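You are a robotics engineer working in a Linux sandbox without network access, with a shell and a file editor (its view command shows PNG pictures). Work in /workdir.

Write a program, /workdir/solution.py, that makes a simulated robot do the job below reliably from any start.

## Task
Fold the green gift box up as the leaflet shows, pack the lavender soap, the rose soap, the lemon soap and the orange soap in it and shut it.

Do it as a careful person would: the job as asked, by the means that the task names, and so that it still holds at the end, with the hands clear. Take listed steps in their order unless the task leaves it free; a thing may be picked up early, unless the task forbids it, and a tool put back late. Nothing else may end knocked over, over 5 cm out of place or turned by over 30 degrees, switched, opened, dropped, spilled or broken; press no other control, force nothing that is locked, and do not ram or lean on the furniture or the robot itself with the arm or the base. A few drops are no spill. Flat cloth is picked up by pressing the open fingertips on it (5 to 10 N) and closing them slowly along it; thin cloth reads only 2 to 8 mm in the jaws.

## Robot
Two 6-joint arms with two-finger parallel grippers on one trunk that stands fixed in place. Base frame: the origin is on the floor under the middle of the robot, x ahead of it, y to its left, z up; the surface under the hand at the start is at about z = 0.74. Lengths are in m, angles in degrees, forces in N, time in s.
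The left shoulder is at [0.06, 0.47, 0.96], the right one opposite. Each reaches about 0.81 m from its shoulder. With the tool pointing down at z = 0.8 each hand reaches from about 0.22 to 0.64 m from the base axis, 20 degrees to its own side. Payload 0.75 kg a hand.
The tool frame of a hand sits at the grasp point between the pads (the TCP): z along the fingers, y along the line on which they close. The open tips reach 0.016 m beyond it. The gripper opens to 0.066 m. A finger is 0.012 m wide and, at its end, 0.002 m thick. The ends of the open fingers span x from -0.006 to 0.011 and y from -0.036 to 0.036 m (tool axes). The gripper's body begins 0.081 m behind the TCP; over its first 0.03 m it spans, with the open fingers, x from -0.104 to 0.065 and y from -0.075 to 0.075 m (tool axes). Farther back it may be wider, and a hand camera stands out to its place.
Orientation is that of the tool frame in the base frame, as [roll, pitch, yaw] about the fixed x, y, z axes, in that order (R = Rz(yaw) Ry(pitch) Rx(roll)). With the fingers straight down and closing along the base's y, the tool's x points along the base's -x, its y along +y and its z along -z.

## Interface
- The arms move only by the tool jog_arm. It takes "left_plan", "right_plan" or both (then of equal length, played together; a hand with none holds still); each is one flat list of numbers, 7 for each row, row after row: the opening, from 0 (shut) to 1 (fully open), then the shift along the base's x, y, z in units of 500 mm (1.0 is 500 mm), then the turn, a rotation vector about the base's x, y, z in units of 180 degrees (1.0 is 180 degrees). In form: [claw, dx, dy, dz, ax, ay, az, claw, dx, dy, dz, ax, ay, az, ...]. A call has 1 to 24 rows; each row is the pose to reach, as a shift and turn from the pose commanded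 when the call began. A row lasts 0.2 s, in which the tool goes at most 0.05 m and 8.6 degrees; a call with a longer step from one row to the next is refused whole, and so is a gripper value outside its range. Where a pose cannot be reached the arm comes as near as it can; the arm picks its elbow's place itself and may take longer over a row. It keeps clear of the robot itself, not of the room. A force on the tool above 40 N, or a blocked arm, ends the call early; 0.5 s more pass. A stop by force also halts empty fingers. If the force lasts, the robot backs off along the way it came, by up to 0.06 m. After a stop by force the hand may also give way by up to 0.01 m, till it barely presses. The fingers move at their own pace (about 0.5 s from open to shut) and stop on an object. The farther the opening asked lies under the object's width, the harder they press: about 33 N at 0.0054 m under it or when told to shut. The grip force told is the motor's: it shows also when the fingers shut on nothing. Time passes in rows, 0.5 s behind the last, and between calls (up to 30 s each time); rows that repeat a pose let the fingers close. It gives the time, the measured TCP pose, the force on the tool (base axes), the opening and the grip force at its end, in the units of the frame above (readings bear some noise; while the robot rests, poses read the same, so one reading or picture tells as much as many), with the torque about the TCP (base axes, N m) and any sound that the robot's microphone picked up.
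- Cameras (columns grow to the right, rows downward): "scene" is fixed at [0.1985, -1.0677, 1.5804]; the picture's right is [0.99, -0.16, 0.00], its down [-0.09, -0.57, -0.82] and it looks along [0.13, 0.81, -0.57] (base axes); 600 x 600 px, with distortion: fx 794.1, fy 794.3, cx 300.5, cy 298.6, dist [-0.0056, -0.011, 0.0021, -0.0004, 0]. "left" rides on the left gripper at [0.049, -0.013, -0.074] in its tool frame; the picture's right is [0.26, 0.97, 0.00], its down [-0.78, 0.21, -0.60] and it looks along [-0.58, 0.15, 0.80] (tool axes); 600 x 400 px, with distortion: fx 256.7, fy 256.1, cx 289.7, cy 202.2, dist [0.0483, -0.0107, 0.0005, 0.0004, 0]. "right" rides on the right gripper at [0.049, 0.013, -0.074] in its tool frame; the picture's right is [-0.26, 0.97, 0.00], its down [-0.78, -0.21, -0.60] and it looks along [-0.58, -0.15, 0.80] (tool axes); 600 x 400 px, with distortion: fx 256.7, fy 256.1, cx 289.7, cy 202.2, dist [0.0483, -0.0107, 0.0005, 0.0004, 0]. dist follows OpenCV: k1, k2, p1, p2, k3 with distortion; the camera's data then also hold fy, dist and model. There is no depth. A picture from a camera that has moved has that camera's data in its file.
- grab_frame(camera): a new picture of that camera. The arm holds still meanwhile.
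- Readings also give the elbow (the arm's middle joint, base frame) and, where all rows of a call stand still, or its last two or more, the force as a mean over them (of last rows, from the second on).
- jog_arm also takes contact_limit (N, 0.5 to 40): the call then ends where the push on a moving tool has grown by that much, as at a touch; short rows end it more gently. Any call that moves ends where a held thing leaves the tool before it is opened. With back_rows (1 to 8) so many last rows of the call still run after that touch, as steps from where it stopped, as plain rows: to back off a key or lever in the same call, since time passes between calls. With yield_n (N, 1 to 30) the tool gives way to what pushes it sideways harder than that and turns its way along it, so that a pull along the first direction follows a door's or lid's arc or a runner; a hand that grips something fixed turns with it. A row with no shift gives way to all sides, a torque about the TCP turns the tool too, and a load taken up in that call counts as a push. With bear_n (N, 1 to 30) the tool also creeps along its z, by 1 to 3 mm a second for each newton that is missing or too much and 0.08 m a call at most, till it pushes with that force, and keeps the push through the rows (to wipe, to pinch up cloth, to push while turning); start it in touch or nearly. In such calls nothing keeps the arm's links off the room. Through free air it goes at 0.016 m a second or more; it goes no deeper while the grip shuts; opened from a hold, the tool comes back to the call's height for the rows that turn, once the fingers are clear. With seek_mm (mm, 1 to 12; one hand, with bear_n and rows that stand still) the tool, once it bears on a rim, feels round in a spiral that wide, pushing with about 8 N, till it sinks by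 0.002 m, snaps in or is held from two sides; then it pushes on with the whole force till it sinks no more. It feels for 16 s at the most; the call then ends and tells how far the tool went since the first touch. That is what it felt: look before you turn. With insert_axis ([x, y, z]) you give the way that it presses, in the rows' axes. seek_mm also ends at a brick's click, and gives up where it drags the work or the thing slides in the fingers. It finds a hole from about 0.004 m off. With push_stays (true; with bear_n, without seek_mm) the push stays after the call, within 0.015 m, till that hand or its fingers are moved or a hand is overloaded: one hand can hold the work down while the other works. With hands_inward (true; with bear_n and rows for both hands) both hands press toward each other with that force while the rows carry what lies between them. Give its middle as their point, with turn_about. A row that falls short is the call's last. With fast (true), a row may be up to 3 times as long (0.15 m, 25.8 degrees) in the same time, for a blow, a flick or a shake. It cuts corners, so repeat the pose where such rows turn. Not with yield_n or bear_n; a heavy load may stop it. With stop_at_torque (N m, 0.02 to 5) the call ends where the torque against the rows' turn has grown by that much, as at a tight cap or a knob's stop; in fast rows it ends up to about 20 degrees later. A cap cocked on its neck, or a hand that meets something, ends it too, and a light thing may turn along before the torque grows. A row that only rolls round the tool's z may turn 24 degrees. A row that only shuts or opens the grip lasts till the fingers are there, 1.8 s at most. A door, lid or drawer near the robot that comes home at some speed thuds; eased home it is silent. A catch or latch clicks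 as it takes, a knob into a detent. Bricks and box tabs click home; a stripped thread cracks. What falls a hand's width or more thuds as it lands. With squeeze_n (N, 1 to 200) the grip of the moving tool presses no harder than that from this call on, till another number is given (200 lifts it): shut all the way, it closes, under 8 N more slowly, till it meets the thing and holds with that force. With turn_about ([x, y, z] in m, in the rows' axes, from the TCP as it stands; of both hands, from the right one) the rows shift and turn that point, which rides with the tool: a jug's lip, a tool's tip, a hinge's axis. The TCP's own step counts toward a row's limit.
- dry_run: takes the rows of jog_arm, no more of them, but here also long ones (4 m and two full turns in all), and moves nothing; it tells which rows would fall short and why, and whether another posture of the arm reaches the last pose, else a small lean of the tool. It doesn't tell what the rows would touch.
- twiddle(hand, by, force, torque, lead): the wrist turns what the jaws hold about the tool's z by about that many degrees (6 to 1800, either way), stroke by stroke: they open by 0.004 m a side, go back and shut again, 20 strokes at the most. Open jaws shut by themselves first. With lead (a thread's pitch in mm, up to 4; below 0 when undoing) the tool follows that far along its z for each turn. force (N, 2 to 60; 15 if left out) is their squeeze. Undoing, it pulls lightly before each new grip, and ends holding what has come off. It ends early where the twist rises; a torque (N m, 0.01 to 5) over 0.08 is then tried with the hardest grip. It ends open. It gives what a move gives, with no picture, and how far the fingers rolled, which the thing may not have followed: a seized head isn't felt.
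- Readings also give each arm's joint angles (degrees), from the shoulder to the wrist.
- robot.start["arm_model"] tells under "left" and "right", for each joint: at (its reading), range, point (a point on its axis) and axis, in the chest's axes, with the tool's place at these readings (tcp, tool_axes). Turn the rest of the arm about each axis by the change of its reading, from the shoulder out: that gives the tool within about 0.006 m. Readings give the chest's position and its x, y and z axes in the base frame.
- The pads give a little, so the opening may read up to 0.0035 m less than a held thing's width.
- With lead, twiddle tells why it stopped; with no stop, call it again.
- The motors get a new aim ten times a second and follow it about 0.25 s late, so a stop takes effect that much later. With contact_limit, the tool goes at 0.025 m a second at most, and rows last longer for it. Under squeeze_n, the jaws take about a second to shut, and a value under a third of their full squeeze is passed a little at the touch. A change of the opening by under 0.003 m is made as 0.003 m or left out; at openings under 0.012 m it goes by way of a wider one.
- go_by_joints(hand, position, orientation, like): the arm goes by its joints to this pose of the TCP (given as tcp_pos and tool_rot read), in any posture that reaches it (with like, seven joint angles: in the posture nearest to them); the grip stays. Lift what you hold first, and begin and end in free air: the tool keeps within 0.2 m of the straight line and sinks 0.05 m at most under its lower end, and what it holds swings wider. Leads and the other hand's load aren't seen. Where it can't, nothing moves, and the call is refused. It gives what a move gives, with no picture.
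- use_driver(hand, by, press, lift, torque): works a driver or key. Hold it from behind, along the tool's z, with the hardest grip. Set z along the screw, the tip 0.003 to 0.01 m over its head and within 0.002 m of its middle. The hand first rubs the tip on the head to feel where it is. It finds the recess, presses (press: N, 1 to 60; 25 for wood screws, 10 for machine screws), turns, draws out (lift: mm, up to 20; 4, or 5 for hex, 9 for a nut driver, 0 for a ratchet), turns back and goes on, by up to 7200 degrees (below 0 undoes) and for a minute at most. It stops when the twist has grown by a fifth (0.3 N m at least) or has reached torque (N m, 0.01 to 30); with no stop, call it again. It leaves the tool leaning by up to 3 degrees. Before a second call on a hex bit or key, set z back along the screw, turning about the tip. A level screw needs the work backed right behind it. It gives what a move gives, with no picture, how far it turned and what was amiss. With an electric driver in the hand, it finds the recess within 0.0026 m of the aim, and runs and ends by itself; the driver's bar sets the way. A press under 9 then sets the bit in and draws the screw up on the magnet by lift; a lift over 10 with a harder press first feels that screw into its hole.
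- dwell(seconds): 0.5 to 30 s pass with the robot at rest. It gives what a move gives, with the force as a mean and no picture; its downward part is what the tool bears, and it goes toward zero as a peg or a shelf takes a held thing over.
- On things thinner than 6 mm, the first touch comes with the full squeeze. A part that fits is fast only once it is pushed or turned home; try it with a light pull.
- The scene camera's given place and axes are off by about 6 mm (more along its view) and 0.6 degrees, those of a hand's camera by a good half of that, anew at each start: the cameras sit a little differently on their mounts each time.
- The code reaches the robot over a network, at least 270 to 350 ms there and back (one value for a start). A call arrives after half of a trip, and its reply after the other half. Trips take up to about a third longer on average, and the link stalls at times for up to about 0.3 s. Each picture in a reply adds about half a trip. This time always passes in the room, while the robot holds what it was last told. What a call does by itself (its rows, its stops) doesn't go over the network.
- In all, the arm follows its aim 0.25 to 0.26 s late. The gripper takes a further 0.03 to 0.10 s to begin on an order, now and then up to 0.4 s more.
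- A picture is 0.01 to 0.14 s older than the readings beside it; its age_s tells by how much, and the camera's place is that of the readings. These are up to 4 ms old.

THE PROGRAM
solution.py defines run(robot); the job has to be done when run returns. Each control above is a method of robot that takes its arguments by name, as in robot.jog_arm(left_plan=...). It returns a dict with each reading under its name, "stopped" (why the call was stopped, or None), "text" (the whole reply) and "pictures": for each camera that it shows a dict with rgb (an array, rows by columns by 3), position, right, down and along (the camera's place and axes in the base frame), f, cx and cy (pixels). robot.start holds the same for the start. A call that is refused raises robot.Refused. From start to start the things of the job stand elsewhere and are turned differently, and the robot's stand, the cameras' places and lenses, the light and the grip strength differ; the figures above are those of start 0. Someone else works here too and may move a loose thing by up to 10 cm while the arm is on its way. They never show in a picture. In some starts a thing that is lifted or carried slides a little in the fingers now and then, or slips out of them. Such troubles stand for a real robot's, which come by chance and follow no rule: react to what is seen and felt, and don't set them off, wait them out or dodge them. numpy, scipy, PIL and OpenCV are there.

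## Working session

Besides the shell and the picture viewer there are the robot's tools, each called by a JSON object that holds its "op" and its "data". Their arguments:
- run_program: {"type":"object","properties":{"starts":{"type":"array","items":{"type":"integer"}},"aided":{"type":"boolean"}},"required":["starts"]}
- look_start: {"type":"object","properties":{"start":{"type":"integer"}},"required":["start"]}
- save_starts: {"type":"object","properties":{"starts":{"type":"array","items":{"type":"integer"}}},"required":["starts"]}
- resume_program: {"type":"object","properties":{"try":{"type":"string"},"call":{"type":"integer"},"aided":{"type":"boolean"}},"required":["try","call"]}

Start 0 reads:
time_s: 0.0
left_tcp_pos: [0.3505, 0.047, 0.9933]
left_tool_rot: [179.3, -0.5, 179.9]
left_wrist_force: [0.1, 0.3, -0.6]
left_ft_torque: [-0.03, -0.04, 0.03]
left_width: 0.066
left_gripper_force: 0.0
left_joint angles: [55.5, 33.8, 0.0, 52.9, 0.1, 94.1, 55.4]
left_elbow: [0.183, 0.292, 1.1761]
right_tcp_pos: [0.4184, -0.4298, 1.0298]
right_tool_rot: [180.0, -0.7, -179.9]
right_wrist_force: [-0.9, 0.1, 0.1]
right_ft_torque: [0.02, -0.04, 0.01]
right_width: 0.066
right_gripper_force: 0.0
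right_joint angles: [6.3, 1.0, 0.0, 94.6, 0.1, 85.1, 6.2]
right_elbow: [0.1241, -0.4629, 1.2591]
chest position: [0.0001, -0.0001, 0.96]
chest axes: [[1.0, -0.0002, 0.0], [0.0002, 1.0, 0.0], [0.0, 0.0, 1.0]]
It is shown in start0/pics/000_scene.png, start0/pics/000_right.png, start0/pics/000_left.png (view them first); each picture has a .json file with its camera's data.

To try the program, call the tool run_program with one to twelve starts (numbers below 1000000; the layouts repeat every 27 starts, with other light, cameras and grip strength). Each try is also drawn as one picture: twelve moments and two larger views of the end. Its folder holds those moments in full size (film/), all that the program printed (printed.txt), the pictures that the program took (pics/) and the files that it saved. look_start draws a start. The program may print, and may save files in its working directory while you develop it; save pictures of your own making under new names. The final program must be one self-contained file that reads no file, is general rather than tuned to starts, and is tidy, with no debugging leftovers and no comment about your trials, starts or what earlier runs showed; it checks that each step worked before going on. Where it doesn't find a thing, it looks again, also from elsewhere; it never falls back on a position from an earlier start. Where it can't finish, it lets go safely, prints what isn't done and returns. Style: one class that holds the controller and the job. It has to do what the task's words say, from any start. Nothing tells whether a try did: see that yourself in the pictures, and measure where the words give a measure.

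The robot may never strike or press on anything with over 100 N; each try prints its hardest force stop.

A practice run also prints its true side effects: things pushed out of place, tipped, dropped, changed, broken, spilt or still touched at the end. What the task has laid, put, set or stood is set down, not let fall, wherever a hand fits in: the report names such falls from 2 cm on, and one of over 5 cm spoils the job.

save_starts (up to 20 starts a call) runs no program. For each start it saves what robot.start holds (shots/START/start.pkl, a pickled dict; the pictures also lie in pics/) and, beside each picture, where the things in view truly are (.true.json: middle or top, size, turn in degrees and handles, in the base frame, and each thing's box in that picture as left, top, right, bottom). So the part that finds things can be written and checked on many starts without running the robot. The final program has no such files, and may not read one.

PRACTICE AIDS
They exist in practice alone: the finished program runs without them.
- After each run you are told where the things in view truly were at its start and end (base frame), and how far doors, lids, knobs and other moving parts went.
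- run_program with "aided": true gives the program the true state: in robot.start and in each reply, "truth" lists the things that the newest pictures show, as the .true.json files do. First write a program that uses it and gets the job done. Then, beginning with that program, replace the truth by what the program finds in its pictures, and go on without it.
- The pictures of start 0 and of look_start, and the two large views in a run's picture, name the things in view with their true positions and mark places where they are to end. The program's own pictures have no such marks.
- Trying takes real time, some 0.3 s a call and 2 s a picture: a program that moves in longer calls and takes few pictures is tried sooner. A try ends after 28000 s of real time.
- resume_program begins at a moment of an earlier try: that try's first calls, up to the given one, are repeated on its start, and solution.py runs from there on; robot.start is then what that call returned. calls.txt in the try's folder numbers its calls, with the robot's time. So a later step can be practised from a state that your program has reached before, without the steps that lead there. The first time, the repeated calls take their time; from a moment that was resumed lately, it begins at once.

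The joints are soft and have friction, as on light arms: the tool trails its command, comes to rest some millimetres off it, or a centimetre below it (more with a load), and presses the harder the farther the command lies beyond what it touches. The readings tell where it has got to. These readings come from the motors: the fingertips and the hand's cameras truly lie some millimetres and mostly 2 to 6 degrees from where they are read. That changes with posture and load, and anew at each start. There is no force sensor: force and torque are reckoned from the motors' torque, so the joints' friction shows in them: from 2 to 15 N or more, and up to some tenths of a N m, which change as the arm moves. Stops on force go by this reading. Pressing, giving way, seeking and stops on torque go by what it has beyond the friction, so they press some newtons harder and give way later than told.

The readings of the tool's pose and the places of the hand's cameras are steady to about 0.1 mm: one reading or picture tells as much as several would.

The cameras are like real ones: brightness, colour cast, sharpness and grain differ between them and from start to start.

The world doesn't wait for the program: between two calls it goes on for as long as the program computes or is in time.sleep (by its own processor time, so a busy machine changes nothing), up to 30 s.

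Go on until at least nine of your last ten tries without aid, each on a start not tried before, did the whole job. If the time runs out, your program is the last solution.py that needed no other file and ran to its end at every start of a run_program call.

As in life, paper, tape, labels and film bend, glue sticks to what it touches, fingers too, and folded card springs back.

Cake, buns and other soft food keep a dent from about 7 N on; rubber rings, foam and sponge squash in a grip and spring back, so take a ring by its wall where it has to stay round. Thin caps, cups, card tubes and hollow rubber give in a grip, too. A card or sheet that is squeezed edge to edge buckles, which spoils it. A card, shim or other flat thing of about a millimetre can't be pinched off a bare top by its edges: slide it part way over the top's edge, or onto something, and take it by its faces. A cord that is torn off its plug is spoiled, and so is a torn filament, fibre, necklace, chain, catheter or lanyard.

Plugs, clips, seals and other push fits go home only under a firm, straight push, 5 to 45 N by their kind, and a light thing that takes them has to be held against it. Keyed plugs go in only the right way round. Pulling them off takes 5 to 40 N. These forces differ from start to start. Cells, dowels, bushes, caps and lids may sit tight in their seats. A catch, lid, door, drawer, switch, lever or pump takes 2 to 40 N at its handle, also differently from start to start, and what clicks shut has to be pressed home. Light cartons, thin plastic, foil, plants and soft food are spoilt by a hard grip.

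```bash
cd /workdir; ls -laR . | head -50; cat start0/pics/*.json; nproc; free -g; python3 --version
```

```text
.:
total 16
drwxr-xr-x  4 agent agent 4096 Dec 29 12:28 .
drwxr-xr-x 22 root  root  4096 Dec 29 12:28 ..
drwxr-xr-x  2 agent agent 4096 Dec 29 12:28 pics
drwxr-xr-x  3 agent agent 4096 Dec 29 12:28 start0

./pics:
total 8
drwxr-xr-x 2 agent agent 4096 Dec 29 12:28 .
drwxr-xr-x 4 agent agent 4096 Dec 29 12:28 ..

./start0:
total 12
drwxr-xr-x 3 agent agent 4096 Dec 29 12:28 .
drwxr-xr-x 4 agent agent 4096 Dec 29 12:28 ..
drwxr-xr-x 2 agent agent 4096 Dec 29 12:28 pics

./start0/pics:
total 1040
drwxr-xr-x 2 agent agent   4096 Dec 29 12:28 .
drwxr-xr-x 3 agent agent   4096 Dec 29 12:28 ..
-rw-r--r-- 1 agent agent    273 Jan  1  1970 000_left.json
-rw-r--r-- 1 agent agent 293317 Jan  1  1970 000_left.png
-rw-r--r-- 1 agent agent    275 Jan  1  1970 000_right.json
-rw-r--r-- 1 agent agent 247729 Jan  1  1970 000_right.png
-rw-r--r-- 1 agent agent    278 Jan  1  1970 000_scene.json
-rw-r--r-- 1 agent agent 496826 Jan  1  1970 000_scene.png
{"position": [0.3029, 0.033, 1.0674], "right": [-0.2549, 0.9669, 0.0113], "down": [0.781, 0.1989, 0.592], "along": [0.5701, 0.1598, -0.8059], "f": 256.7, "cx": 289.7, "cy": 202.2, "fy": 256.1, "dist": [0.0483, -0.0107, 0.0005, 0.0004, 0], "model": "radial", "age_s": 0.039}{"position": [0.37, -0.4178, 1.1046], "right": [0.2542, 0.9671, -0.0057], "down": [0.7833, -0.2024, 0.5877], "along": [0.5672, -0.154, -0.809], "f": 256.7, "cx": 289.7, "cy": 202.2, "fy": 256.1, "dist": [0.0483, -0.0107, 0.0005, 0.0004, 0], "model": "radial", "age_s": 0.026}{"position": [0.1985, -1.0677, 1.5804], "right": [0.9869, -0.1616, 0.0], "down": [-0.0929, -0.5673, -0.8182], "along": [0.1322, 0.8075, -0.5749], "f": 794.1, "cx": 300.5, "cy": 298.6, "fy":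 794.3, "dist": [-0.0056, -0.011, 0.0021, -0.0004, 0], "model": "radial", "age_s": 0.027}2
               total        used        free      shared  buff/cache   available
Mem:               3           0           3           0           0           3
Swap:              0           0           0
Python 3.13.15
```

View /workdir/start0/pics/000_scene.png

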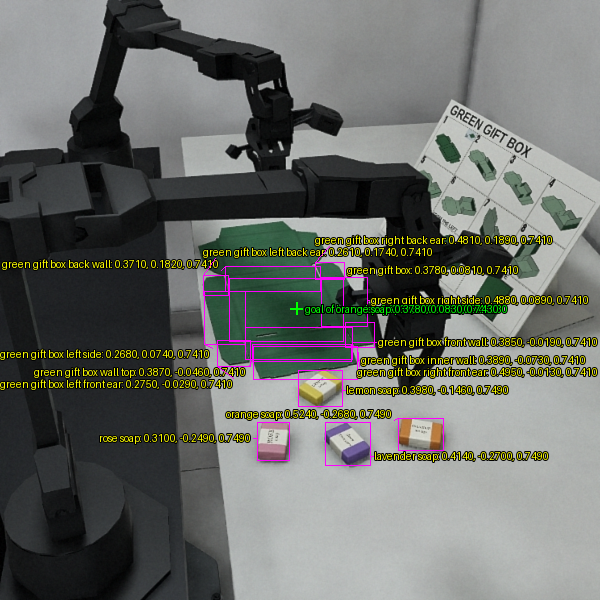

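View /workdir/start0/pics/000_left.png

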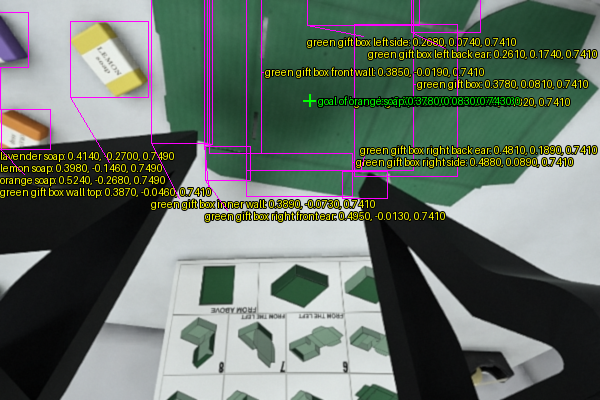

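View /workdir/start0/pics/000_right.png

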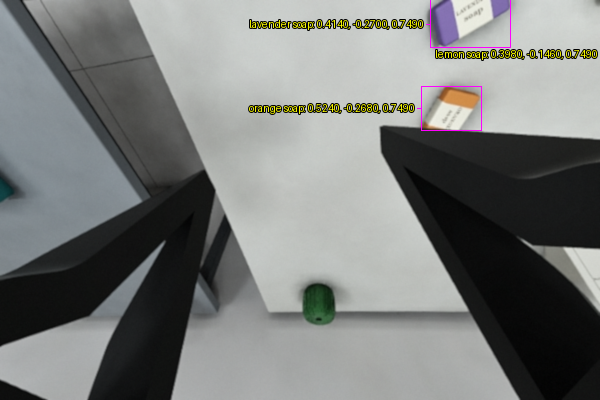

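{"op": "save_starts", "data": {"starts": [0,1,2,3,4,5,6,7,8,9,10,11,12,13,14,15,16,17,18,19]}}

```text
shots/0: start.pkl, pics/000_scene.true.json, pics/000_right.true.json, pics/000_left.true.json
shots/1: start.pkl, pics/000_scene.true.json, pics/000_right.true.json, pics/000_left.true.json
shots/2: start.pkl, pics/000_scene.true.json, pics/000_right.true.json, pics/000_left.true.json
shots/3: start.pkl, pics/000_scene.true.json, pics/000_right.true.json, pics/000_left.true.json
shots/4: start.pkl, pics/000_scene.true.json, pics/000_right.true.json, pics/000_left.true.json
shots/5: start.pkl, pics/000_scene.true.json, pics/000_right.true.json, pics/000_left.true.json
shots/6: start.pkl, pics/000_scene.true.json, pics/000_right.true.json, pics/000_left.true.json
shots/7: start.pkl, pics/000_scene.true.json, pics/000_right.true.json, pics/000_left.true.json
shots/8: start.pkl, pics/000_scene.true.json, pics/000_right.true.json, pics/000_left.true.json
shots/9: start.pkl, pics/000_scene.true.json, pics/000_right.true.json, pics/000_left.true.json
shots/10: start.pkl, pics/000_scene.true.json, pics/000_right.true.json, pics/000_left.true.json
shots/11: start.pkl, pics/000_scene.true.json, pics/000_right.true.json, pics/000_left.true.json
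shots/12: start.pkl, pics/000_scene.true.json, pics/000_right.true.json, pics/000_left.true.json
shots/13: start.pkl, pics/000_scene.true.json, pics/000_right.true.json, pics/000_left.true.json
shots/14: start.pkl, pics/000_scene.true.json, pics/000_right.true.json, pics/000_left.true.json
shots/15: start.pkl, pics/000_scene.true.json, pics/000_right.true.json, pics/000_left.true.json
shots/16: start.pkl, pics/000_scene.true.json, pics/000_right.true.json, pics/000_left.true.json
shots/17: start.pkl, pics/000_scene.true.json, pics/000_right.true.json, pics/000_left.true.json
shots/18: start.pkl, pics/000_scene.true.json, pics/000_right.true.json, pics/000_left.true.json
shots/19: start.pkl, pics/000_scene.true.json, pics/000_right.true.json, pics/000_left.true.json
```

```bash
cd /workdir; ls shots/0 shots/0/pics; python3 -c "
import json
for t in json.load(open('shots/0/pics/000_scene.true.json')) if isinstance(json.load(open('shots/0/pics/000_scene.true.json')),list) else [json.load(open('shots/0/pics/000_scene.true.json'))]:
    print(t)
"
python3 -c "
import pickle
s=pickle.load(open('shots/0/start.pkl','rb'))
for k,v in s.items():
    if k=='pictures':
        for c,p in v.items(): print(c,{a:(b if a!='rgb' else b.shape) for a,b in p.items()})
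    else: print(k,':',v)
"
```

```text
shots/0:
pics
start.pkl

shots/0/pics:
000_left.json
000_left.png
000_left.true.json
000_right.json
000_right.png
000_right.true.json
000_scene.json
000_scene.png
000_scene.true.json
{'time_s': 0.0, 'things': [{'name': 'green gift box', 'centre': [0.378, 0.081, 0.741], 'size': [0.173, 0.153, 0.003], 'yaw': 4.0, 'tilt': 0, 'foot_top_z': [0.74, 0.743], 'box': [229, 278, 343, 341]}, {'name': 'lavender soap', 'centre': [0.414, -0.27, 0.749], 'size': [0.06, 0.04, 0.018], 'yaw': 112.0, 'tilt': 0, 'foot_top_z': [0.74, 0.758], 'box': [325, 422, 370, 465]}, {'name': 'green gift box inside', 'top': [0.378, 0.083, 0.743], 'size': [0.146, 0.116], 'yaw': 4.0}, {'name': 'rose soap', 'centre': [0.31, -0.249, 0.749], 'size': [0.06, 0.04, 0.018], 'yaw': 76.0, 'tilt': 0, 'foot_top_z': [0.74, 0.758], 'box': [257, 422, 289, 460]}, {'name': 'lemon soap', 'centre': [0.398, -0.146, 0.749], 'size': [0.06, 0.04, 0.018], 'yaw': 37.0, 'tilt': 0, 'foot_top_z': [0.74, 0.758], 'box': [298, 370, 342, 406]}, {'name': 'orange soap', 'centre': [0.524, -0.268, 0.749], 'size': [0.06, 0.04, 0.018], 'yaw': -22.0, 'tilt': 0, 'foot_top_z': [0.74, 0.758], 'box': [398, 418, 443, 450]}, {'name': 'green gift box front wall', 'centre': [0.385, -0.019, 0.741], 'moves': 'turns', 'axis': [-1.0, -0.07, 0.0], 'pivot': [0.383, 0.005, 0.741], 'now': -0.0, 'shut_open': [90.0, 0.0], 'box': [245, 327, 352, 359]}, {'name': 'green gift box left side', 'centre': [0.268, 0.074, 0.741], 'moves': 'turns', 'axis': [-0.07, 1.0, 0.0], 'pivot': [0.292, 0.075, 0.741], 'now': 0.0, 'shut_open': [90.0, 0.0], 'box': [204, 291, 245, 344]}, {'name': 'green gift box wall top', 'centre': [0.387, -0.046, 0.741], 'moves': 'turns', 'axis': [-1.0, -0.07, 0.0], 'pivot': [0.387, -0.043, 0.741], 'now': -0.0, 'shut_open':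 [90.0, 0.0], 'box': [252, 344, 351, 361]}, {'name': 'green gift box left front ear', 'centre': [0.275, -0.029, 0.741], 'handles': [[0.286, -0.051, 0.741]], 'moves': 'turns', 'axis': [-1.0, -0.07, 0.0], 'pivot': [0.272, 0.001, 0.741], 'now': -0.0, 'shut_open': [90.0, 0.0], 'box': [217, 340, 250, 366]}, {'name': 'green gift box inner wall', 'centre': [0.389, -0.073, 0.741], 'handles': [[0.39, -0.089, 0.741]], 'moves': 'turns', 'axis': [-1.0, -0.07, 0.0], 'pivot': [0.387, -0.05, 0.741], 'now': 0.0, 'shut_open': [90.0, 0.0], 'box': [253, 346, 357, 379]}, {'name': 'green gift box back wall', 'centre': [0.371, 0.182, 0.741], 'moves': 'turns', 'axis': [1.0, 0.07, 0.0], 'pivot': [0.373, 0.158, 0.741], 'now': -0.0, 'shut_open': [90.0, 0.0], 'box': [225, 266, 320, 291]}, {'name': 'green gift box right side', 'centre': [0.488, 0.089, 0.741], 'moves': 'turns', 'axis': [0.07, -1.0, 0.0], 'pivot': [0.464, 0.087, 0.741], 'now': 0.0, 'shut_open': [90.0, 0.0], 'box': [321, 277, 367, 326]}, {'name': 'green gift box right front ear', 'centre': [0.495, -0.013, 0.741], 'handles': [[0.493, -0.036, 0.741]], 'moves': 'turns', 'axis': [-1.0, -0.07, 0.0], 'pivot': [0.494, 0.016, 0.741], 'now': -0.0, 'shut_open': [90.0, 0.0], 'box': [345, 322, 374, 347]}, {'name': 'green gift box left back ear', 'centre': [0.261, 0.174, 0.741], 'handles': [[0.269, 0.195, 0.741]], 'moves': 'turns', 'axis': [1.0, 0.07, 0.0], 'pivot': [0.262, 0.147, 0.741], 'now': 0.0, 'shut_open': [90.0, 0.0], 'box': [203, 275, 228, 295]}, {'name': 'green gift box right back ear', 'centre': [0.481, 0.189, 0.741], 'handles': [[0.476, 0.209, 0.741]], 'moves': 'turns', 'axis': [1.0, 0.07, 0.0], 'pivot': [0.484, 0.162, 0.741], 'now': 0.0, 'shut_open': [90.0, 0.0], 'box': [315, 262, 344, 279]}]}
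stopped : None
text : time_s: 0.0
left_tcp_pos: [0.3505, 0.047, 0.9933]
left_tool_rot: [179.3, -0.5, 179.9]
left_wrist_force: [0.1, 0.3, -0.6]
left_ft_torque: [-0.03, -0.04, 0.03]
left_width: 0.066
left_gripper_force: 0.0
left_joint angles: [55.5, 33.8, 0.0, 52.9, 0.1, 94.1, 55.4]
left_elbow: [0.183, 0.292, 1.1761]
right_tcp_pos: [0.4184, -0.4298, 1.0298]
right_tool_rot: [180.0, -0.7, -179.9]
right_wrist_force: [-0.9, 0.1, 0.1]
right_ft_torque: [0.02, -0.04, 0.01]
right_width: 0.066
right_gripper_force: 0.0
right_joint angles: [6.3, 1.0, 0.0, 94.6, 0.1, 85.1, 6.2]
right_elbow: [0.1241, -0.4629, 1.2591]
chest position: [0.0001, -0.0001, 0.96]
chest axes: [[1.0, -0.0002, 0.0], [0.0002, 1.0, 0.0], [0.0, 0.0, 1.0]]
time_s : 0.0
left_tcp_pos : [0.3505, 0.047, 0.9933]
left_tool_rot : [179.3, -0.5, 179.9]
left_wrist_force : [0.1, 0.3, -0.6]
left_ft_torque : [-0.03, -0.04, 0.03]
left_width : 0.066
left_gripper_force : 0.0
left_joint angles : [55.5, 33.8, 0.0, 52.9, 0.1, 94.1, 55.4]
left_elbow : [0.183, 0.292, 1.1761]
right_tcp_pos : [0.4184, -0.4298, 1.0298]
right_tool_rot : [180.0, -0.7, -179.9]
right_wrist_force : [-0.9, 0.1, 0.1]
right_ft_torque : [0.02, -0.04, 0.01]
right_width : 0.066
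right_gripper_force : 0.0
right_joint angles : [6.3, 1.0, 0.0, 94.6, 0.1, 85.1, 6.2]
right_elbow : [0.1241, -0.4629, 1.2591]
chest position : [0.0001, -0.0001, 0.96]
chest axes : [[1.0, -0.0002, 0.0], [0.0002, 1.0, 0.0], [0.0, 0.0, 1.0]]
scene {'position': array([ 0.1985, -1.0677,  1.5804]), 'right': array([ 0.9869, -0.1616,  0.    ]), 'down': array([-0.0929, -0.5673, -0.8182]), 'along': array([ 0.1322,  0.8075, -0.5749]), 'f': 794.1, 'cx': 300.5, 'cy': 298.6, 'fy': 794.3, 'dist': array([-0.0056, -0.011 ,  0.0021, -0.0004,  0.    ]), 'model': 'radial', 'age_s': 0.027, 'rgb': (600, 600, 3)}
right {'position': array([ 0.37  , -0.4178,  1.1046]), 'right': array([ 0.2542,  0.9671, -0.0057]), 'down': array([ 0.7833, -0.2024,  0.5877]), 'along': array([ 0.5672, -0.154 , -0.809 ]), 'f': 256.7, 'cx': 289.7, 'cy': 202.2, 'fy': 256.1, 'dist': array([ 0.0483, -0.0107,  0.0005,  0.0004,  0.    ]), 'model': 'radial', 'age_s': 0.026, 'rgb': (400, 600, 3)}
left {'position': array([0.3029, 0.033 , 1.0674]), 'right': array([-0.2549,  0.9669,  0.0113]), 'down': array([0.781 , 0.1989, 0.592 ]), 'along': array([ 0.5701,  0.1598, -0.8059]), 'f': 256.7, 'cx': 289.7, 'cy': 202.2, 'fy': 256.1, 'dist': array([ 0.0483, -0.0107,  0.0005,  0.0004,  0.    ]), 'model': 'radial', 'age_s': 0.039, 'rgb': (400, 600, 3)}
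arm_model : {'left': {'at': [55.5, 33.84, 0.0, 52.93, 0.05, 94.1, 55.37], 'range': [[-175.0, 175.0], [-104.0, 70.0], [0.0, 0.0], [2.0, 178.0], [-175.0, 175.0], [-105.0, 126.0], [-175.0, 175.0]], 'point': [[0.06, 0.47, -0.048], [0.06, 0.47, 0.0], [0.06, 0.47, 0.0], [0.1827, 0.2916, 0.216], [0.2958, 0.127, 0.2273], [0.3523, 0.0447, 0.2329], [0.3514, 0.046, 0.1282]], 'axis': [[0.0, 0.0, -1.0], [0.8241, 0.5665, 0.0], [0.0, 0.0, 0.0], [0.8241, 0.5665, 0.0], [-0.5656, 0.8228, -0.0563], [0.8241, 0.5664, -0.0009], [0.0094, -0.0119, 0.9999]], 'slides': [False, False, False, False, False, False, False], 'tcp': [0.3505, 0.0471, 0.0332], 'tool_axes': [[-1.0, 0.0014, 0.0086], [0.0015, 0.9999, 0.0119], [-0.0086, 0.0119, -0.9999]]}, 'right': {'at': [6.35, 0.98, 0.0, 94.65, 0.08, 85.11, 6.2], 'range': [[-175.0, 175.0], [-104.0, 70.0], [0.0, 0.0], [2.0, 178.0], [-175.0, 175.0], [-105.0, 126.0], [-175.0, 175.0]], 'point': [[0.06, -0.47, -0.0481], [0.06, -0.47, 0.0], [0.06, -0.47, 0.0], [0.1243, -0.4628, 0.2989], [0.3221, -0.4408, 0.2793], [0.421, -0.4298, 0.2695], [0.4197, -0.4298, 0.1648]], 'axis': [[0.0, 0.0, 1.0], [-0.1105, 0.9939, 0.0], [0.0, 0.0, 0.0], [-0.1105, 0.9939, 0.0], [0.9891, 0.11, -0.0981], [-0.1104, 0.9939, 0.0014], [-0.013, 0.0, -0.9999]], 'slides': [False, False, False, False, False, False, False], 'tcp': [0.4185, -0.4299, 0.0698], 'tool_axes': [[-0.9999, -0.0016, 0.0122], [-0.0016, 1.0, 0.0], [-0.0122, 0.0, -0.9999]]}}
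```

{"op": "save_starts", "data": {"starts": [20,21,22,23,24,25,26]}}

```text
shots/20: start.pkl, pics/000_scene.true.json, pics/000_right.true.json, pics/000_left.true.json
shots/21: start.pkl, pics/000_scene.true.json, pics/000_right.true.json, pics/000_left.true.json
shots/22: start.pkl, pics/000_scene.true.json, pics/000_right.true.json, pics/000_left.true.json
shots/23: start.pkl, pics/000_scene.true.json, pics/000_right.true.json, pics/000_left.true.json
shots/24: start.pkl, pics/000_scene.true.json, pics/000_right.true.json, pics/000_left.true.json
shots/25: start.pkl, pics/000_scene.true.json, pics/000_right.true.json, pics/000_left.true.json
shots/26: start.pkl, pics/000_scene.true.json, pics/000_right.true.json, pics/000_left.true.json
```

```bash
cd /workdir; mkdir -p dev; cat > dev/sum.py <<'E'
import json,pickle
for s in range(27):
    T={}
    for c in ['scene','left','right']:
        for t in json.load(open(f'shots/{s}/pics/000_{c}.true.json'))['things']: T[t['name']]=t
    st=pickle.load(open(f'shots/{s}/start.pkl','rb'))
    b=T['green gift box']
    print(s,'box',b['centre'],b['size'],b['yaw'],'fw',T['green gift box front wall']['centre'][:2], 'L',st['left_tcp_pos'],'R',st['right_tcp_pos'],'cam',st['pictures']['scene']['position'])
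    print('     ',[(n.split()[0],t['centre'][:2],t['yaw'],) for n,t in T.items() if 'soap' in n], [t['size'] for n,t in T.items() if 'soap' in n][0], [n for n in T if 'soap' not in n and 'gift' not in n])
E
python3 dev/sum.py
python3 -c "
from PIL import Image
import pickle
im=Image.new('RGB',(1800,1800))
for i in range(9):
    st=pickle.load(open(f'shots/{i}/start.pkl','rb'))
    im.paste(Image.fromarray(st['pictures']['scene']['rgb']),((i%3)*600,(i//3)*600))
im.save('dev/m0.png')
"
```

```text
0 box [0.378, 0.081, 0.741] [0.173, 0.153, 0.003] 4.0 fw [0.385, -0.019] L [0.3505, 0.047, 0.9933] R [0.4184, -0.4298, 1.0298] cam [ 0.1985 -1.0677  1.5804]
      [('lavender', [0.414, -0.27], 112.0), ('rose', [0.31, -0.249], 76.0), ('lemon', [0.398, -0.146], 37.0), ('orange', [0.524, -0.268], -22.0)] [0.06, 0.04, 0.018] []
1 box [0.327, 0.172, 0.741] [0.173, 0.153, 0.003] 20.0 fw [0.362, 0.078] L [0.3259, 0.1386, 1.0458] R [0.3636, -0.206, 1.0006] cam [0.3177 0.8884 1.3795]
      [('lavender', [0.333, -0.214], 130.0), ('rose', [0.499, -0.278], 152.0), ('lemon', [0.481, -0.097], -103.0), ('orange', [0.588, -0.169], -87.0)] [0.06, 0.04, 0.018] []
2 box [0.422, 0.197, 0.741] [0.173, 0.153, 0.003] 19.0 fw [0.455, 0.102] L [0.2738, 0.0953, 1.0621] R [0.3359, -0.1112, 0.9985] cam [-0.3267 -0.8914  2.0208]
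      [('lavender', [0.315, -0.248], -19.0), ('rose', [0.321, -0.101], 124.0), ('lemon', [0.496, -0.046], 34.0), ('orange', [0.431, -0.212], 75.0)] [0.06, 0.04, 0.018] []
3 box [0.367, 0.095, 0.741] [0.173, 0.153, 0.003] -11.0 fw [0.347, -0.004] L [0.2896, -0.0078, 0.9444] R [0.3573, -0.3477, 1.0665] cam [0.363  0.7218 1.448 ]
      [('lavender', [0.344, -0.185], 20.0), ('rose', [0.301, -0.284], 114.0), ('lemon', [0.482, -0.189], -23.0), ('orange', [0.436, -0.355], -120.0)] [0.06, 0.04, 0.018] []
4 box [0.311, 0.092, 0.741] [0.173, 0.153, 0.003] -1.0 fw [0.309, -0.009] L [0.2871, 0.0449, 1.0556] R [0.4227, -0.3313, 0.9949] cam [-0.0831 -0.1575  2.0763]
      [('lavender', [0.405, -0.182], 7.0), ('rose', [0.512, -0.066], -107.0), ('lemon', [0.541, -0.16], 129.0), ('orange', [0.47, -0.356], 43.0)] [0.06, 0.04, 0.018] []
5 box [0.38, 0.206, 0.741] [0.173, 0.153, 0.003] -3.0 fw [0.375, 0.105] L [0.3141, 0.1639, 1.0525] R [0.3411, -0.0951, 1.0063] cam [0.3166 0.8455 1.4259]
      [('lavender', [0.336, -0.124], 105.0), ('rose', [0.503, -0.165], -127.0), ('lemon', [0.514, 0.031], 11.0), ('orange', [0.521, -0.043], 28.0)] [0.06, 0.04, 0.018] []
6 box [0.349, 0.046, 0.741] [0.173, 0.153, 0.003] 38.0 fw [0.412, -0.033] L [0.3543, 0.0201, 0.9999] R [0.3261, -0.3376, 1.0222] cam [-0.0648  0.0096  2.1138]
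      [('lavender', [0.301, -0.197], 104.0), ('rose', [0.305, -0.28], -36.0), ('lemon', [0.445, -0.238], -160.0), ('orange', [0.426, -0.342], -18.0)] [0.06, 0.04, 0.018] []
7 box [0.328, 0.01, 0.741] [0.173, 0.153, 0.003] -23.0 fw [0.288, -0.082] L [0.2893, 0.0016, 0.9443] R [0.3674, -0.4331, 1.0644] cam [-0.2386  0.581   1.7783]
      [('lavender', [0.302, -0.336], -40.0), ('rose', [0.541, -0.19], -144.0), ('lemon', [0.372, -0.245], -47.0), ('orange', [0.435, -0.343], -50.0)] [0.06, 0.04, 0.018] []
8 box [0.382, 0.132, 0.741] [0.173, 0.153, 0.003] 34.0 fw [0.438, 0.048] L [0.2663, 0.1155, 1.0732] R [0.3106, -0.1711, 1.0608] cam [ 0.1138 -0.9491  1.5152]
      [('lavender', [0.357, -0.21], 30.0), ('rose', [0.268, -0.091], -81.0), ('lemon', [0.35, -0.103], -60.0), ('orange', [0.52, -0.073], -91.0)] [0.06, 0.04, 0.018] []
9 box [0.45, 0.244, 0.741] [0.173, 0.153, 0.003] 3.0 fw [0.456, 0.143] L [0.3596, 0.2132, 1.0614] R [0.2813, -0.0665, 0.946] cam [0.1058 0.8396 1.4344]
      [('lavender', [0.323, 0.008], 2.0), ('rose', [0.289, -0.096], 158.0), ('lemon', [0.449, -0.043], -118.0), ('orange', [0.428, -0.201], -9.0)] [0.06, 0.04, 0.018] []
10 box [0.328, 0.134, 0.741] [0.173, 0.153, 0.003] 17.0 fw [0.357, 0.038] L [0.34, 0.0995, 1.0132] R [0.3168, -0.1583, 1.0263] cam [ 0.0952 -0.4211  1.6084]
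      [('lavender', [0.506, -0.202], 87.0), ('rose', [0.447, -0.109], 4.0), ('lemon', [0.379, -0.24], 135.0), ('orange', [0.32, -0.107], 136.0)] [0.06, 0.04, 0.018] []
11 box [0.364, 0.113, 0.741] [0.173, 0.153, 0.003] 29.0 fw [0.413, 0.024] L [0.2894, -0.0143, 0.9436] R [0.3069, -0.3181, 1.0669] cam [0.1946 0.8177 1.3667]
      [('lavender', [0.396, -0.253], 30.0), ('rose', [0.315, -0.375], -179.0), ('lemon', [0.493, -0.221], 35.0), ('orange', [0.309, -0.295], 90.0)] [0.06, 0.04, 0.018] []
12 box [0.468, 0.154, 0.741] [0.173, 0.153, 0.003] 3.0 fw [0.474, 0.053] L [0.3393, 0.1013, 0.9964] R [0.4344, -0.3313, 0.9714] cam [0.4093 0.8469 1.4287]
      [('lavender', [0.336, -0.126], 48.0), ('rose', [0.551, -0.187], -180.0), ('lemon', [0.647, -0.263], 146.0), ('orange', [0.378, -0.258], 80.0)] [0.06, 0.04, 0.018] []
13 box [0.327, 0.121, 0.741] [0.173, 0.153, 0.003] 9.0 fw [0.342, 0.021] L [0.3912, 0.1481, 0.9813] R [0.3666, -0.2012, 1.0052] cam [0.2999 0.8676 1.3959]
      [('lavender', [0.442, -0.195], -93.0), ('rose', [0.434, -0.124], 5.0), ('lemon', [0.342, -0.164], 74.0), ('orange', [0.606, -0.077], 145.0)] [0.06, 0.04, 0.018] []
14 box [0.313, 0.241, 0.741] [0.173, 0.153, 0.003] 29.0 fw [0.362, 0.153] L [0.3747, 0.1853, 1.0031] R [0.2808, -0.0727, 1.0377] cam [0.1982 0.8833 1.467 ]
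      [('lavender', [0.488, -0.031], -99.0), ('rose', [0.288, -0.115], 97.0), ('lemon', [0.39, -0.048], -96.0), ('orange', [0.47, -0.187], 144.0)] [0.06, 0.04, 0.018] []
15 box [0.291, 0.143, 0.741] [0.173, 0.153, 0.003] -9.0 fw [0.274, 0.044] L [0.3353, 0.1161, 1.0388] R [0.3652, -0.2036, 1.0445] cam [ 0.3502 -0.6683  1.3234]
      [('lavender', [0.385, -0.17], -40.0), ('rose', [0.386, -0.099], 177.0), ('lemon', [0.484, -0.033], -113.0), ('orange', [0.499, -0.203], -103.0)] [0.06, 0.04, 0.018] []
16 box [0.438, 0.18, 0.741] [0.173, 0.153, 0.003] -21.0 fw [0.402, 0.086] L [0.3377, 0.1066, 0.9909] R [0.3696, -0.1956, 1.0049] cam [0.2514 0.8037 1.4503]
      [('lavender', [0.471, -0.239], 139.0), ('rose', [0.34, -0.115], -12.0), ('lemon', [0.265, -0.202], 87.0), ('orange', [0.548, -0.144], 100.0)] [0.06, 0.04, 0.018] []
17 box [0.343, 0.153, 0.741] [0.173, 0.153, 0.003] 16.0 fw [0.371, 0.056] L [0.3365, 0.11, 1.0098] R [0.3227, -0.1453, 1.0567] cam [0.0603 0.2481 1.7598]
      [('lavender', [0.57, -0.227], 78.0), ('rose', [0.465, -0.298], 157.0), ('lemon', [0.329, -0.119], 142.0), ('orange', [0.479, -0.059], -144.0)] [0.06, 0.04, 0.018] []
18 box [0.453, 0.118, 0.741] [0.173, 0.153, 0.003] 9.0 fw [0.469, 0.018] L [0.3446, 0.0812, 1.003] R [0.3907, -0.2281, 0.9713] cam [ 0.0732 -0.4773  1.548 ]
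      [('rose', [0.299, -0.122], -92.0), ('lemon', [0.615, -0.182], 141.0), ('orange', [0.42, -0.221], 44.0)] [0.06, 0.04, 0.018] []
19 box [0.345, 0.166, 0.741] [0.173, 0.153, 0.003] -2.0 fw [0.341, 0.065] L [0.3149, 0.1612, 1.0433] R [0.3273, -0.1354, 1.0612] cam [ 0.3125 -0.6518  1.3414]
      [('lavender', [0.536, 0.134], -84.0), ('rose', [0.415, -0.177], -42.0), ('lemon', [0.563, -0.061], -87.0), ('orange', [0.537, -0.212], -148.0)] [0.06, 0.04, 0.018] []
20 box [0.279, 0.219, 0.741] [0.173, 0.153, 0.003] -4.0 fw [0.272, 0.118] L [0.3614, 0.2106, 1.021] R [0.3297, -0.1285, 1.0103] cam [0.1932 0.9838 1.1806]
      [('lavender', [0.496, -0.033], -63.0), ('rose', [0.316, -0.212], -125.0), ('lemon', [0.279, -0.025], -15.0), ('orange', [0.407, -0.26], 47.0)] [0.06, 0.04, 0.018] ['leaflet']
21 box [0.459, 0.198, 0.741] [0.173, 0.153, 0.003] 32.0 fw [0.512, 0.112] L [0.3903, 0.1494, 0.9454] R [0.3793, -0.1753, 0.9842] cam [ 0.01   -0.2435  1.583 ]
      [('lavender', [0.346, -0.054], 102.0), ('rose', [0.456, -0.098], 118.0), ('lemon', [0.54, -0.14], -3.0), ('orange', [0.325, -0.143], 22.0)] [0.06, 0.04, 0.018] []
22 box [0.514, 0.227, 0.741] [0.173, 0.153, 0.003] -3.0 fw [0.508, 0.126] L [0.4172, 0.2322, 0.9691] R [0.3437, -0.0837, 0.9773] cam [0.1301 0.6023 1.6045]
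      [('lavender', [0.501, -0.188], -61.0), ('rose', [0.345, 0.029], -26.0), ('lemon', [0.39, -0.074], -83.0), ('orange', [0.488, -0.074], 6.0)] [0.06, 0.04, 0.018] []
23 box [0.411, 0.093, 0.741] [0.173, 0.153, 0.003] 33.0 fw [0.466, 0.009] L [0.2892, -0.0004, 0.9444] R [0.4067, -0.3316, 1.0008] cam [-0.1346 -0.3346  1.5871]
      [('lavender', [0.273, -0.101], -94.0), ('rose', [0.298, -0.339], 18.0), ('lemon', [0.325, -0.209], 40.0), ('orange', [0.457, -0.29], -12.0)] [0.06, 0.04, 0.018] []
24 box [0.361, 0.116, 0.741] [0.173, 0.153, 0.003] 0.0 fw [0.361, 0.015] L [0.3543, 0.0167, 1.0102] R [0.3858, -0.3144, 0.979] cam [-0.0047 -0.6604  1.956 ]
      [('lavender', [0.313, -0.154], -79.0), ('rose', [0.366, -0.28], -150.0), ('lemon', [0.471, -0.175], 2.0), ('orange', [0.49, -0.354], 103.0)] [0.06, 0.04, 0.018] ['leaflet']
25 box [0.397, 0.226, 0.741] [0.173, 0.153, 0.003] 30.0 fw [0.448, 0.14] L [0.3923, 0.2606, 1.03] R [0.3287, -0.1312, 1.045] cam [-0.1649 -0.6812  2.2632]
      [('lavender', [0.528, -0.045], -43.0), ('rose', [0.323, -0.023], 40.0), ('lemon', [0.379, -0.22], 122.0), ('orange', [0.424, -0.103], 96.0)] [0.06, 0.04, 0.018] []
26 box [0.277, 0.118, 0.741] [0.173, 0.153, 0.003] -23.0 fw [0.238, 0.025] L [0.3904, 0.1508, 0.9792] R [0.3125, -0.1674, 1.0453] cam [-0.5042  0.7707  2.1192]
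      [('lavender', [0.579, -0.106], -163.0), ('rose', [0.371, -0.191], 23.0), ('lemon', [0.365, -0.102], 25.0), ('orange', [0.281, -0.127], -74.0)] [0.06, 0.04, 0.018] ['leaflet']
```

View /workdir/dev/m0.png

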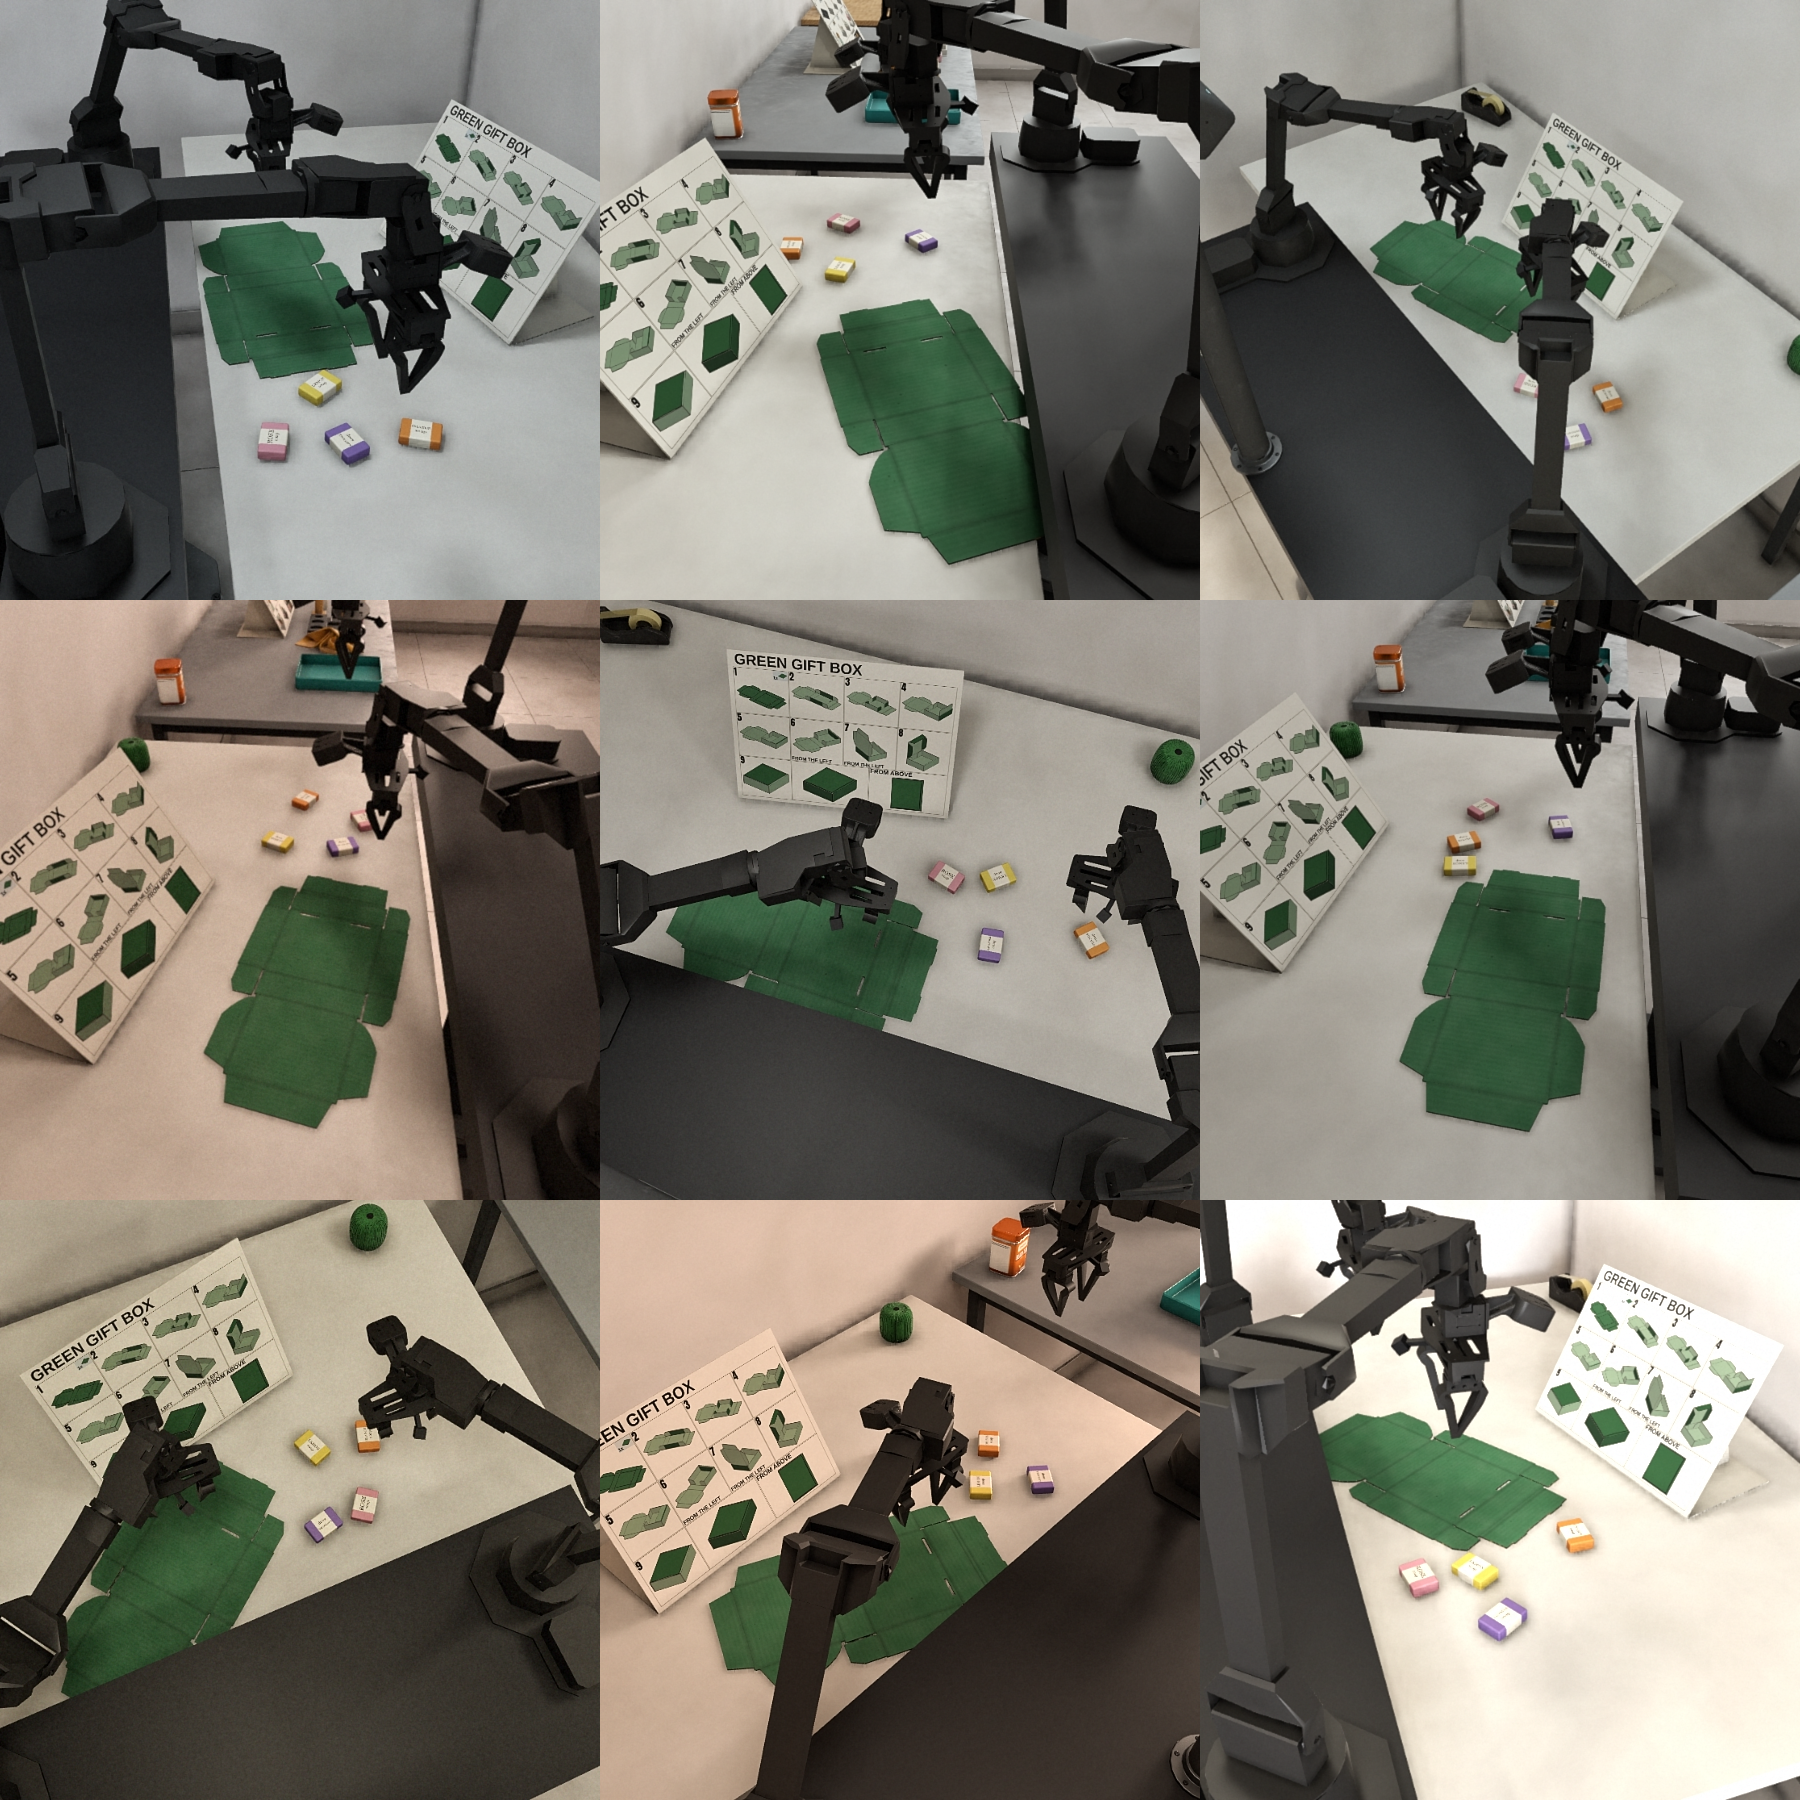

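```bash
cd /workdir; python3 -c "
from PIL import Image
import pickle
for k in (1,2):
  im=Image.new('RGB',(1800,1800))
  for i in range(9):
    st=pickle.load(open(f'shots/{i+9*k}/start.pkl','rb'))
    im.paste(Image.fromarray(st['pictures']['scene']['rgb']),((i%3)*600,(i//3)*600))
  im.save(f'dev/m{k}.png')
"; python3 - <<'E'
import json
for s in (20,24,26):
  for c in ['scene','left','right']:
    for t in json.load(open(f'/workdir/shots/{s}/pics/000_{c}.true.json'))['things']:
        if t['name']=='leaflet': print(s,c,t)
names=set()
for s in range(27):
  for c in ['scene','left','right']:
    for t in json.load(open(f'/workdir/shots/{s}/pics/000_{c}.true.json'))['things']: names.add(t['name'])
print(names)
for t in json.load(open(f'/workdir/shots/24/pics/000_scene.true.json'))['things']: print(t)
E
```

```text
20 scene {'name': 'leaflet', 'centre': [0.639, 0.275, 0.873], 'size': [0.42, 0.193, 0.265], 'yaw': -97.0, 'tilt': 0, 'foot_top_z': [0.74, 1.005], 'box': [-3, 118, 235, 447]}
20 left {'name': 'leaflet', 'centre': [0.639, 0.275, 0.873], 'size': [0.42, 0.193, 0.265], 'yaw': -97.0, 'tilt': 0, 'foot_top_z': [0.74, 1.005], 'box': [78, 168, 436, 409]}
20 right {'name': 'leaflet', 'centre': [0.639, 0.275, 0.873], 'size': [0.42, 0.193, 0.265], 'yaw': -97.0, 'tilt': 0, 'foot_top_z': [0.74, 1.005], 'box': [523, 128, 606, 315]}
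24 scene {'name': 'leaflet', 'centre': [0.633, 0.138, 0.873], 'size': [0.42, 0.193, 0.265], 'yaw': -87.0, 'tilt': 0, 'foot_top_z': [0.74, 1.005], 'box': [280, 53, 480, 325]}
24 left {'name': 'leaflet', 'centre': [0.633, 0.138, 0.873], 'size': [0.42, 0.193, 0.265], 'yaw': -87.0, 'tilt': 0, 'foot_top_z': [0.74, 1.005], 'box': [158, 179, 487, 408]}
24 right {'name': 'leaflet', 'centre': [0.633, 0.138, 0.873], 'size': [0.42, 0.193, 0.265], 'yaw': -87.0, 'tilt': 0, 'foot_top_z': [0.74, 1.005], 'box': [499, 134, 605, 281]}
26 scene {'name': 'leaflet', 'centre': [0.648, 0.253, 0.873], 'size': [0.42, 0.193, 0.265], 'yaw': -84.0, 'tilt': 0, 'foot_top_z': [0.74, 1.005], 'box': [29, 166, 243, 384]}
26 left {'name': 'leaflet', 'centre': [0.648, 0.253, 0.873], 'size': [0.42, 0.193, 0.265], 'yaw': -84.0, 'tilt': 0, 'foot_top_z': [0.74, 1.005], 'box': [110, 186, 488, 409]}
26 right {'name': 'leaflet', 'centre': [0.648, 0.253, 0.873], 'size': [0.42, 0.193, 0.265], 'yaw': -84.0, 'tilt': 0, 'foot_top_z': [0.74, 1.005], 'box': [443, 224, 605, 312]}
{'orange soap', 'green gift box front wall', 'leaflet', 'rose soap', 'green gift box left lid wing', 'green gift box left side', 'lavender soap', 'green gift box', 'green gift box right back ear', 'green gift box left back ear', 'green gift box left front ear', 'lemon soap', 'green gift box inner wall', 'green gift box back wall', 'green gift box right front ear', 'green gift box lid', 'green gift box inside', 'green gift box wall top', 'green gift box right side', 'green gift box right lid wing'}
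{'name': 'green gift box', 'centre': [0.361, 0.116, 0.741], 'size': [0.173, 0.153, 0.003], 'yaw': 0.0, 'tilt': 0, 'foot_top_z': [0.74, 0.743], 'box': [187, 249, 308, 343]}
{'name': 'lavender soap', 'centre': [0.313, -0.154, 0.749], 'size': [0.06, 0.04, 0.018], 'yaw': -79.0, 'tilt': 0, 'foot_top_z': [0.74, 0.758], 'box': [279, 396, 319, 437]}
{'name': 'green gift box inside', 'top': [0.361, 0.117, 0.743], 'size': [0.146, 0.116], 'yaw': 0.0}
{'name': 'rose soap', 'centre': [0.366, -0.28, 0.749], 'size': [0.06, 0.04, 0.018], 'yaw': -150.0, 'tilt': 0, 'foot_top_z': [0.74, 0.758], 'box': [347, 440, 385, 484]}
{'name': 'lemon soap', 'centre': [0.471, -0.175, 0.749], 'size': [0.06, 0.04, 0.018], 'yaw': 2.0, 'tilt': 0, 'foot_top_z': [0.74, 0.758]}
{'name': 'orange soap', 'centre': [0.49, -0.354, 0.749], 'size': [0.06, 0.04, 0.018], 'yaw': 103.0, 'tilt': 0, 'foot_top_z': [0.74, 0.758], 'box': [433, 441, 477, 484]}
{'name': 'green gift box front wall', 'centre': [0.361, 0.015, 0.741], 'moves': 'turns', 'axis': [-1.0, 0.0, 0.0], 'pivot': [0.361, 0.039, 0.741], 'now': -0.0, 'shut_open': [90.0, 0.0], 'box': [225, 303, 322, 365]}
{'name': 'green gift box wall top', 'centre': [0.361, -0.012, 0.741], 'moves': 'turns', 'axis': [-1.0, 0.0, 0.0], 'pivot': [0.361, -0.009, 0.741], 'now': -0.0, 'shut_open': [90.0, 0.0], 'box': [239, 322, 321, 366]}
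{'name': 'green gift box inner wall', 'centre': [0.361, -0.039, 0.741], 'handles': [[0.361, -0.055, 0.741]], 'moves': 'turns', 'axis': [-1.0, 0.0, 0.0], 'pivot': [0.361, -0.016, 0.741], 'now': 0.0, 'shut_open': [90.0, 0.0], 'box': [241, 324, 334, 385]}
{'name': 'green gift box left front ear', 'centre': [0.25, 0.013, 0.741], 'handles': [[0.26, -0.01, 0.741]], 'moves': 'turns', 'axis': [-1.0, 0.0, 0.0], 'pivot': [0.249, 0.042, 0.741], 'now': -0.0, 'shut_open': [90.0, 0.0], 'box': [201, 343, 238, 377]}
{'name': 'green gift box right front ear', 'centre': [0.471, 0.014, 0.741], 'handles': [[0.467, -0.009, 0.741]], 'moves': 'turns', 'axis': [-1.0, 0.0, 0.0], 'pivot': [0.472, 0.043, 0.741], 'now': -0.0, 'shut_open': [90.0, 0.0], 'box': [309, 291, 340, 324]}
{'name': 'green gift box left side', 'centre': [0.25, 0.116, 0.741], 'moves': 'turns', 'axis': [0.0, 1.0, 0.0], 'pivot': [0.274, 0.116, 0.741], 'now': 0.0, 'shut_open': [90.0, 0.0], 'box': [164, 284, 224, 354]}
{'name': 'green gift box right side', 'centre': [0.471, 0.116, 0.741], 'moves': 'turns', 'axis': [0.0, -1.0, 0.0], 'pivot': [0.447, 0.116, 0.741], 'now': 0.0, 'shut_open': [90.0, 0.0], 'box': [275, 250, 329, 302]}
{'name': 'green gift box back wall', 'centre': [0.36, 0.217, 0.741], 'moves': 'turns', 'axis': [1.0, 0.0, 0.0], 'pivot': [0.36, 0.192, 0.741], 'now': -0.0, 'shut_open': [90.0, 0.0], 'box': [175, 232, 266, 282]}
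{'name': 'green gift box left back ear', 'centre': [0.25, 0.216, 0.741], 'handles': [[0.259, 0.236, 0.741]], 'moves': 'turns', 'axis': [1.0, 0.0, 0.0], 'pivot': [0.249, 0.189, 0.741], 'now': 0.0, 'shut_open': [90.0, 0.0], 'box': [157, 265, 186, 295]}
{'name': 'leaflet', 'centre': [0.633, 0.138, 0.873], 'size': [0.42, 0.193, 0.265], 'yaw': -87.0, 'tilt': 0, 'foot_top_z': [0.74, 1.005], 'box': [280, 53, 480, 325]}
```

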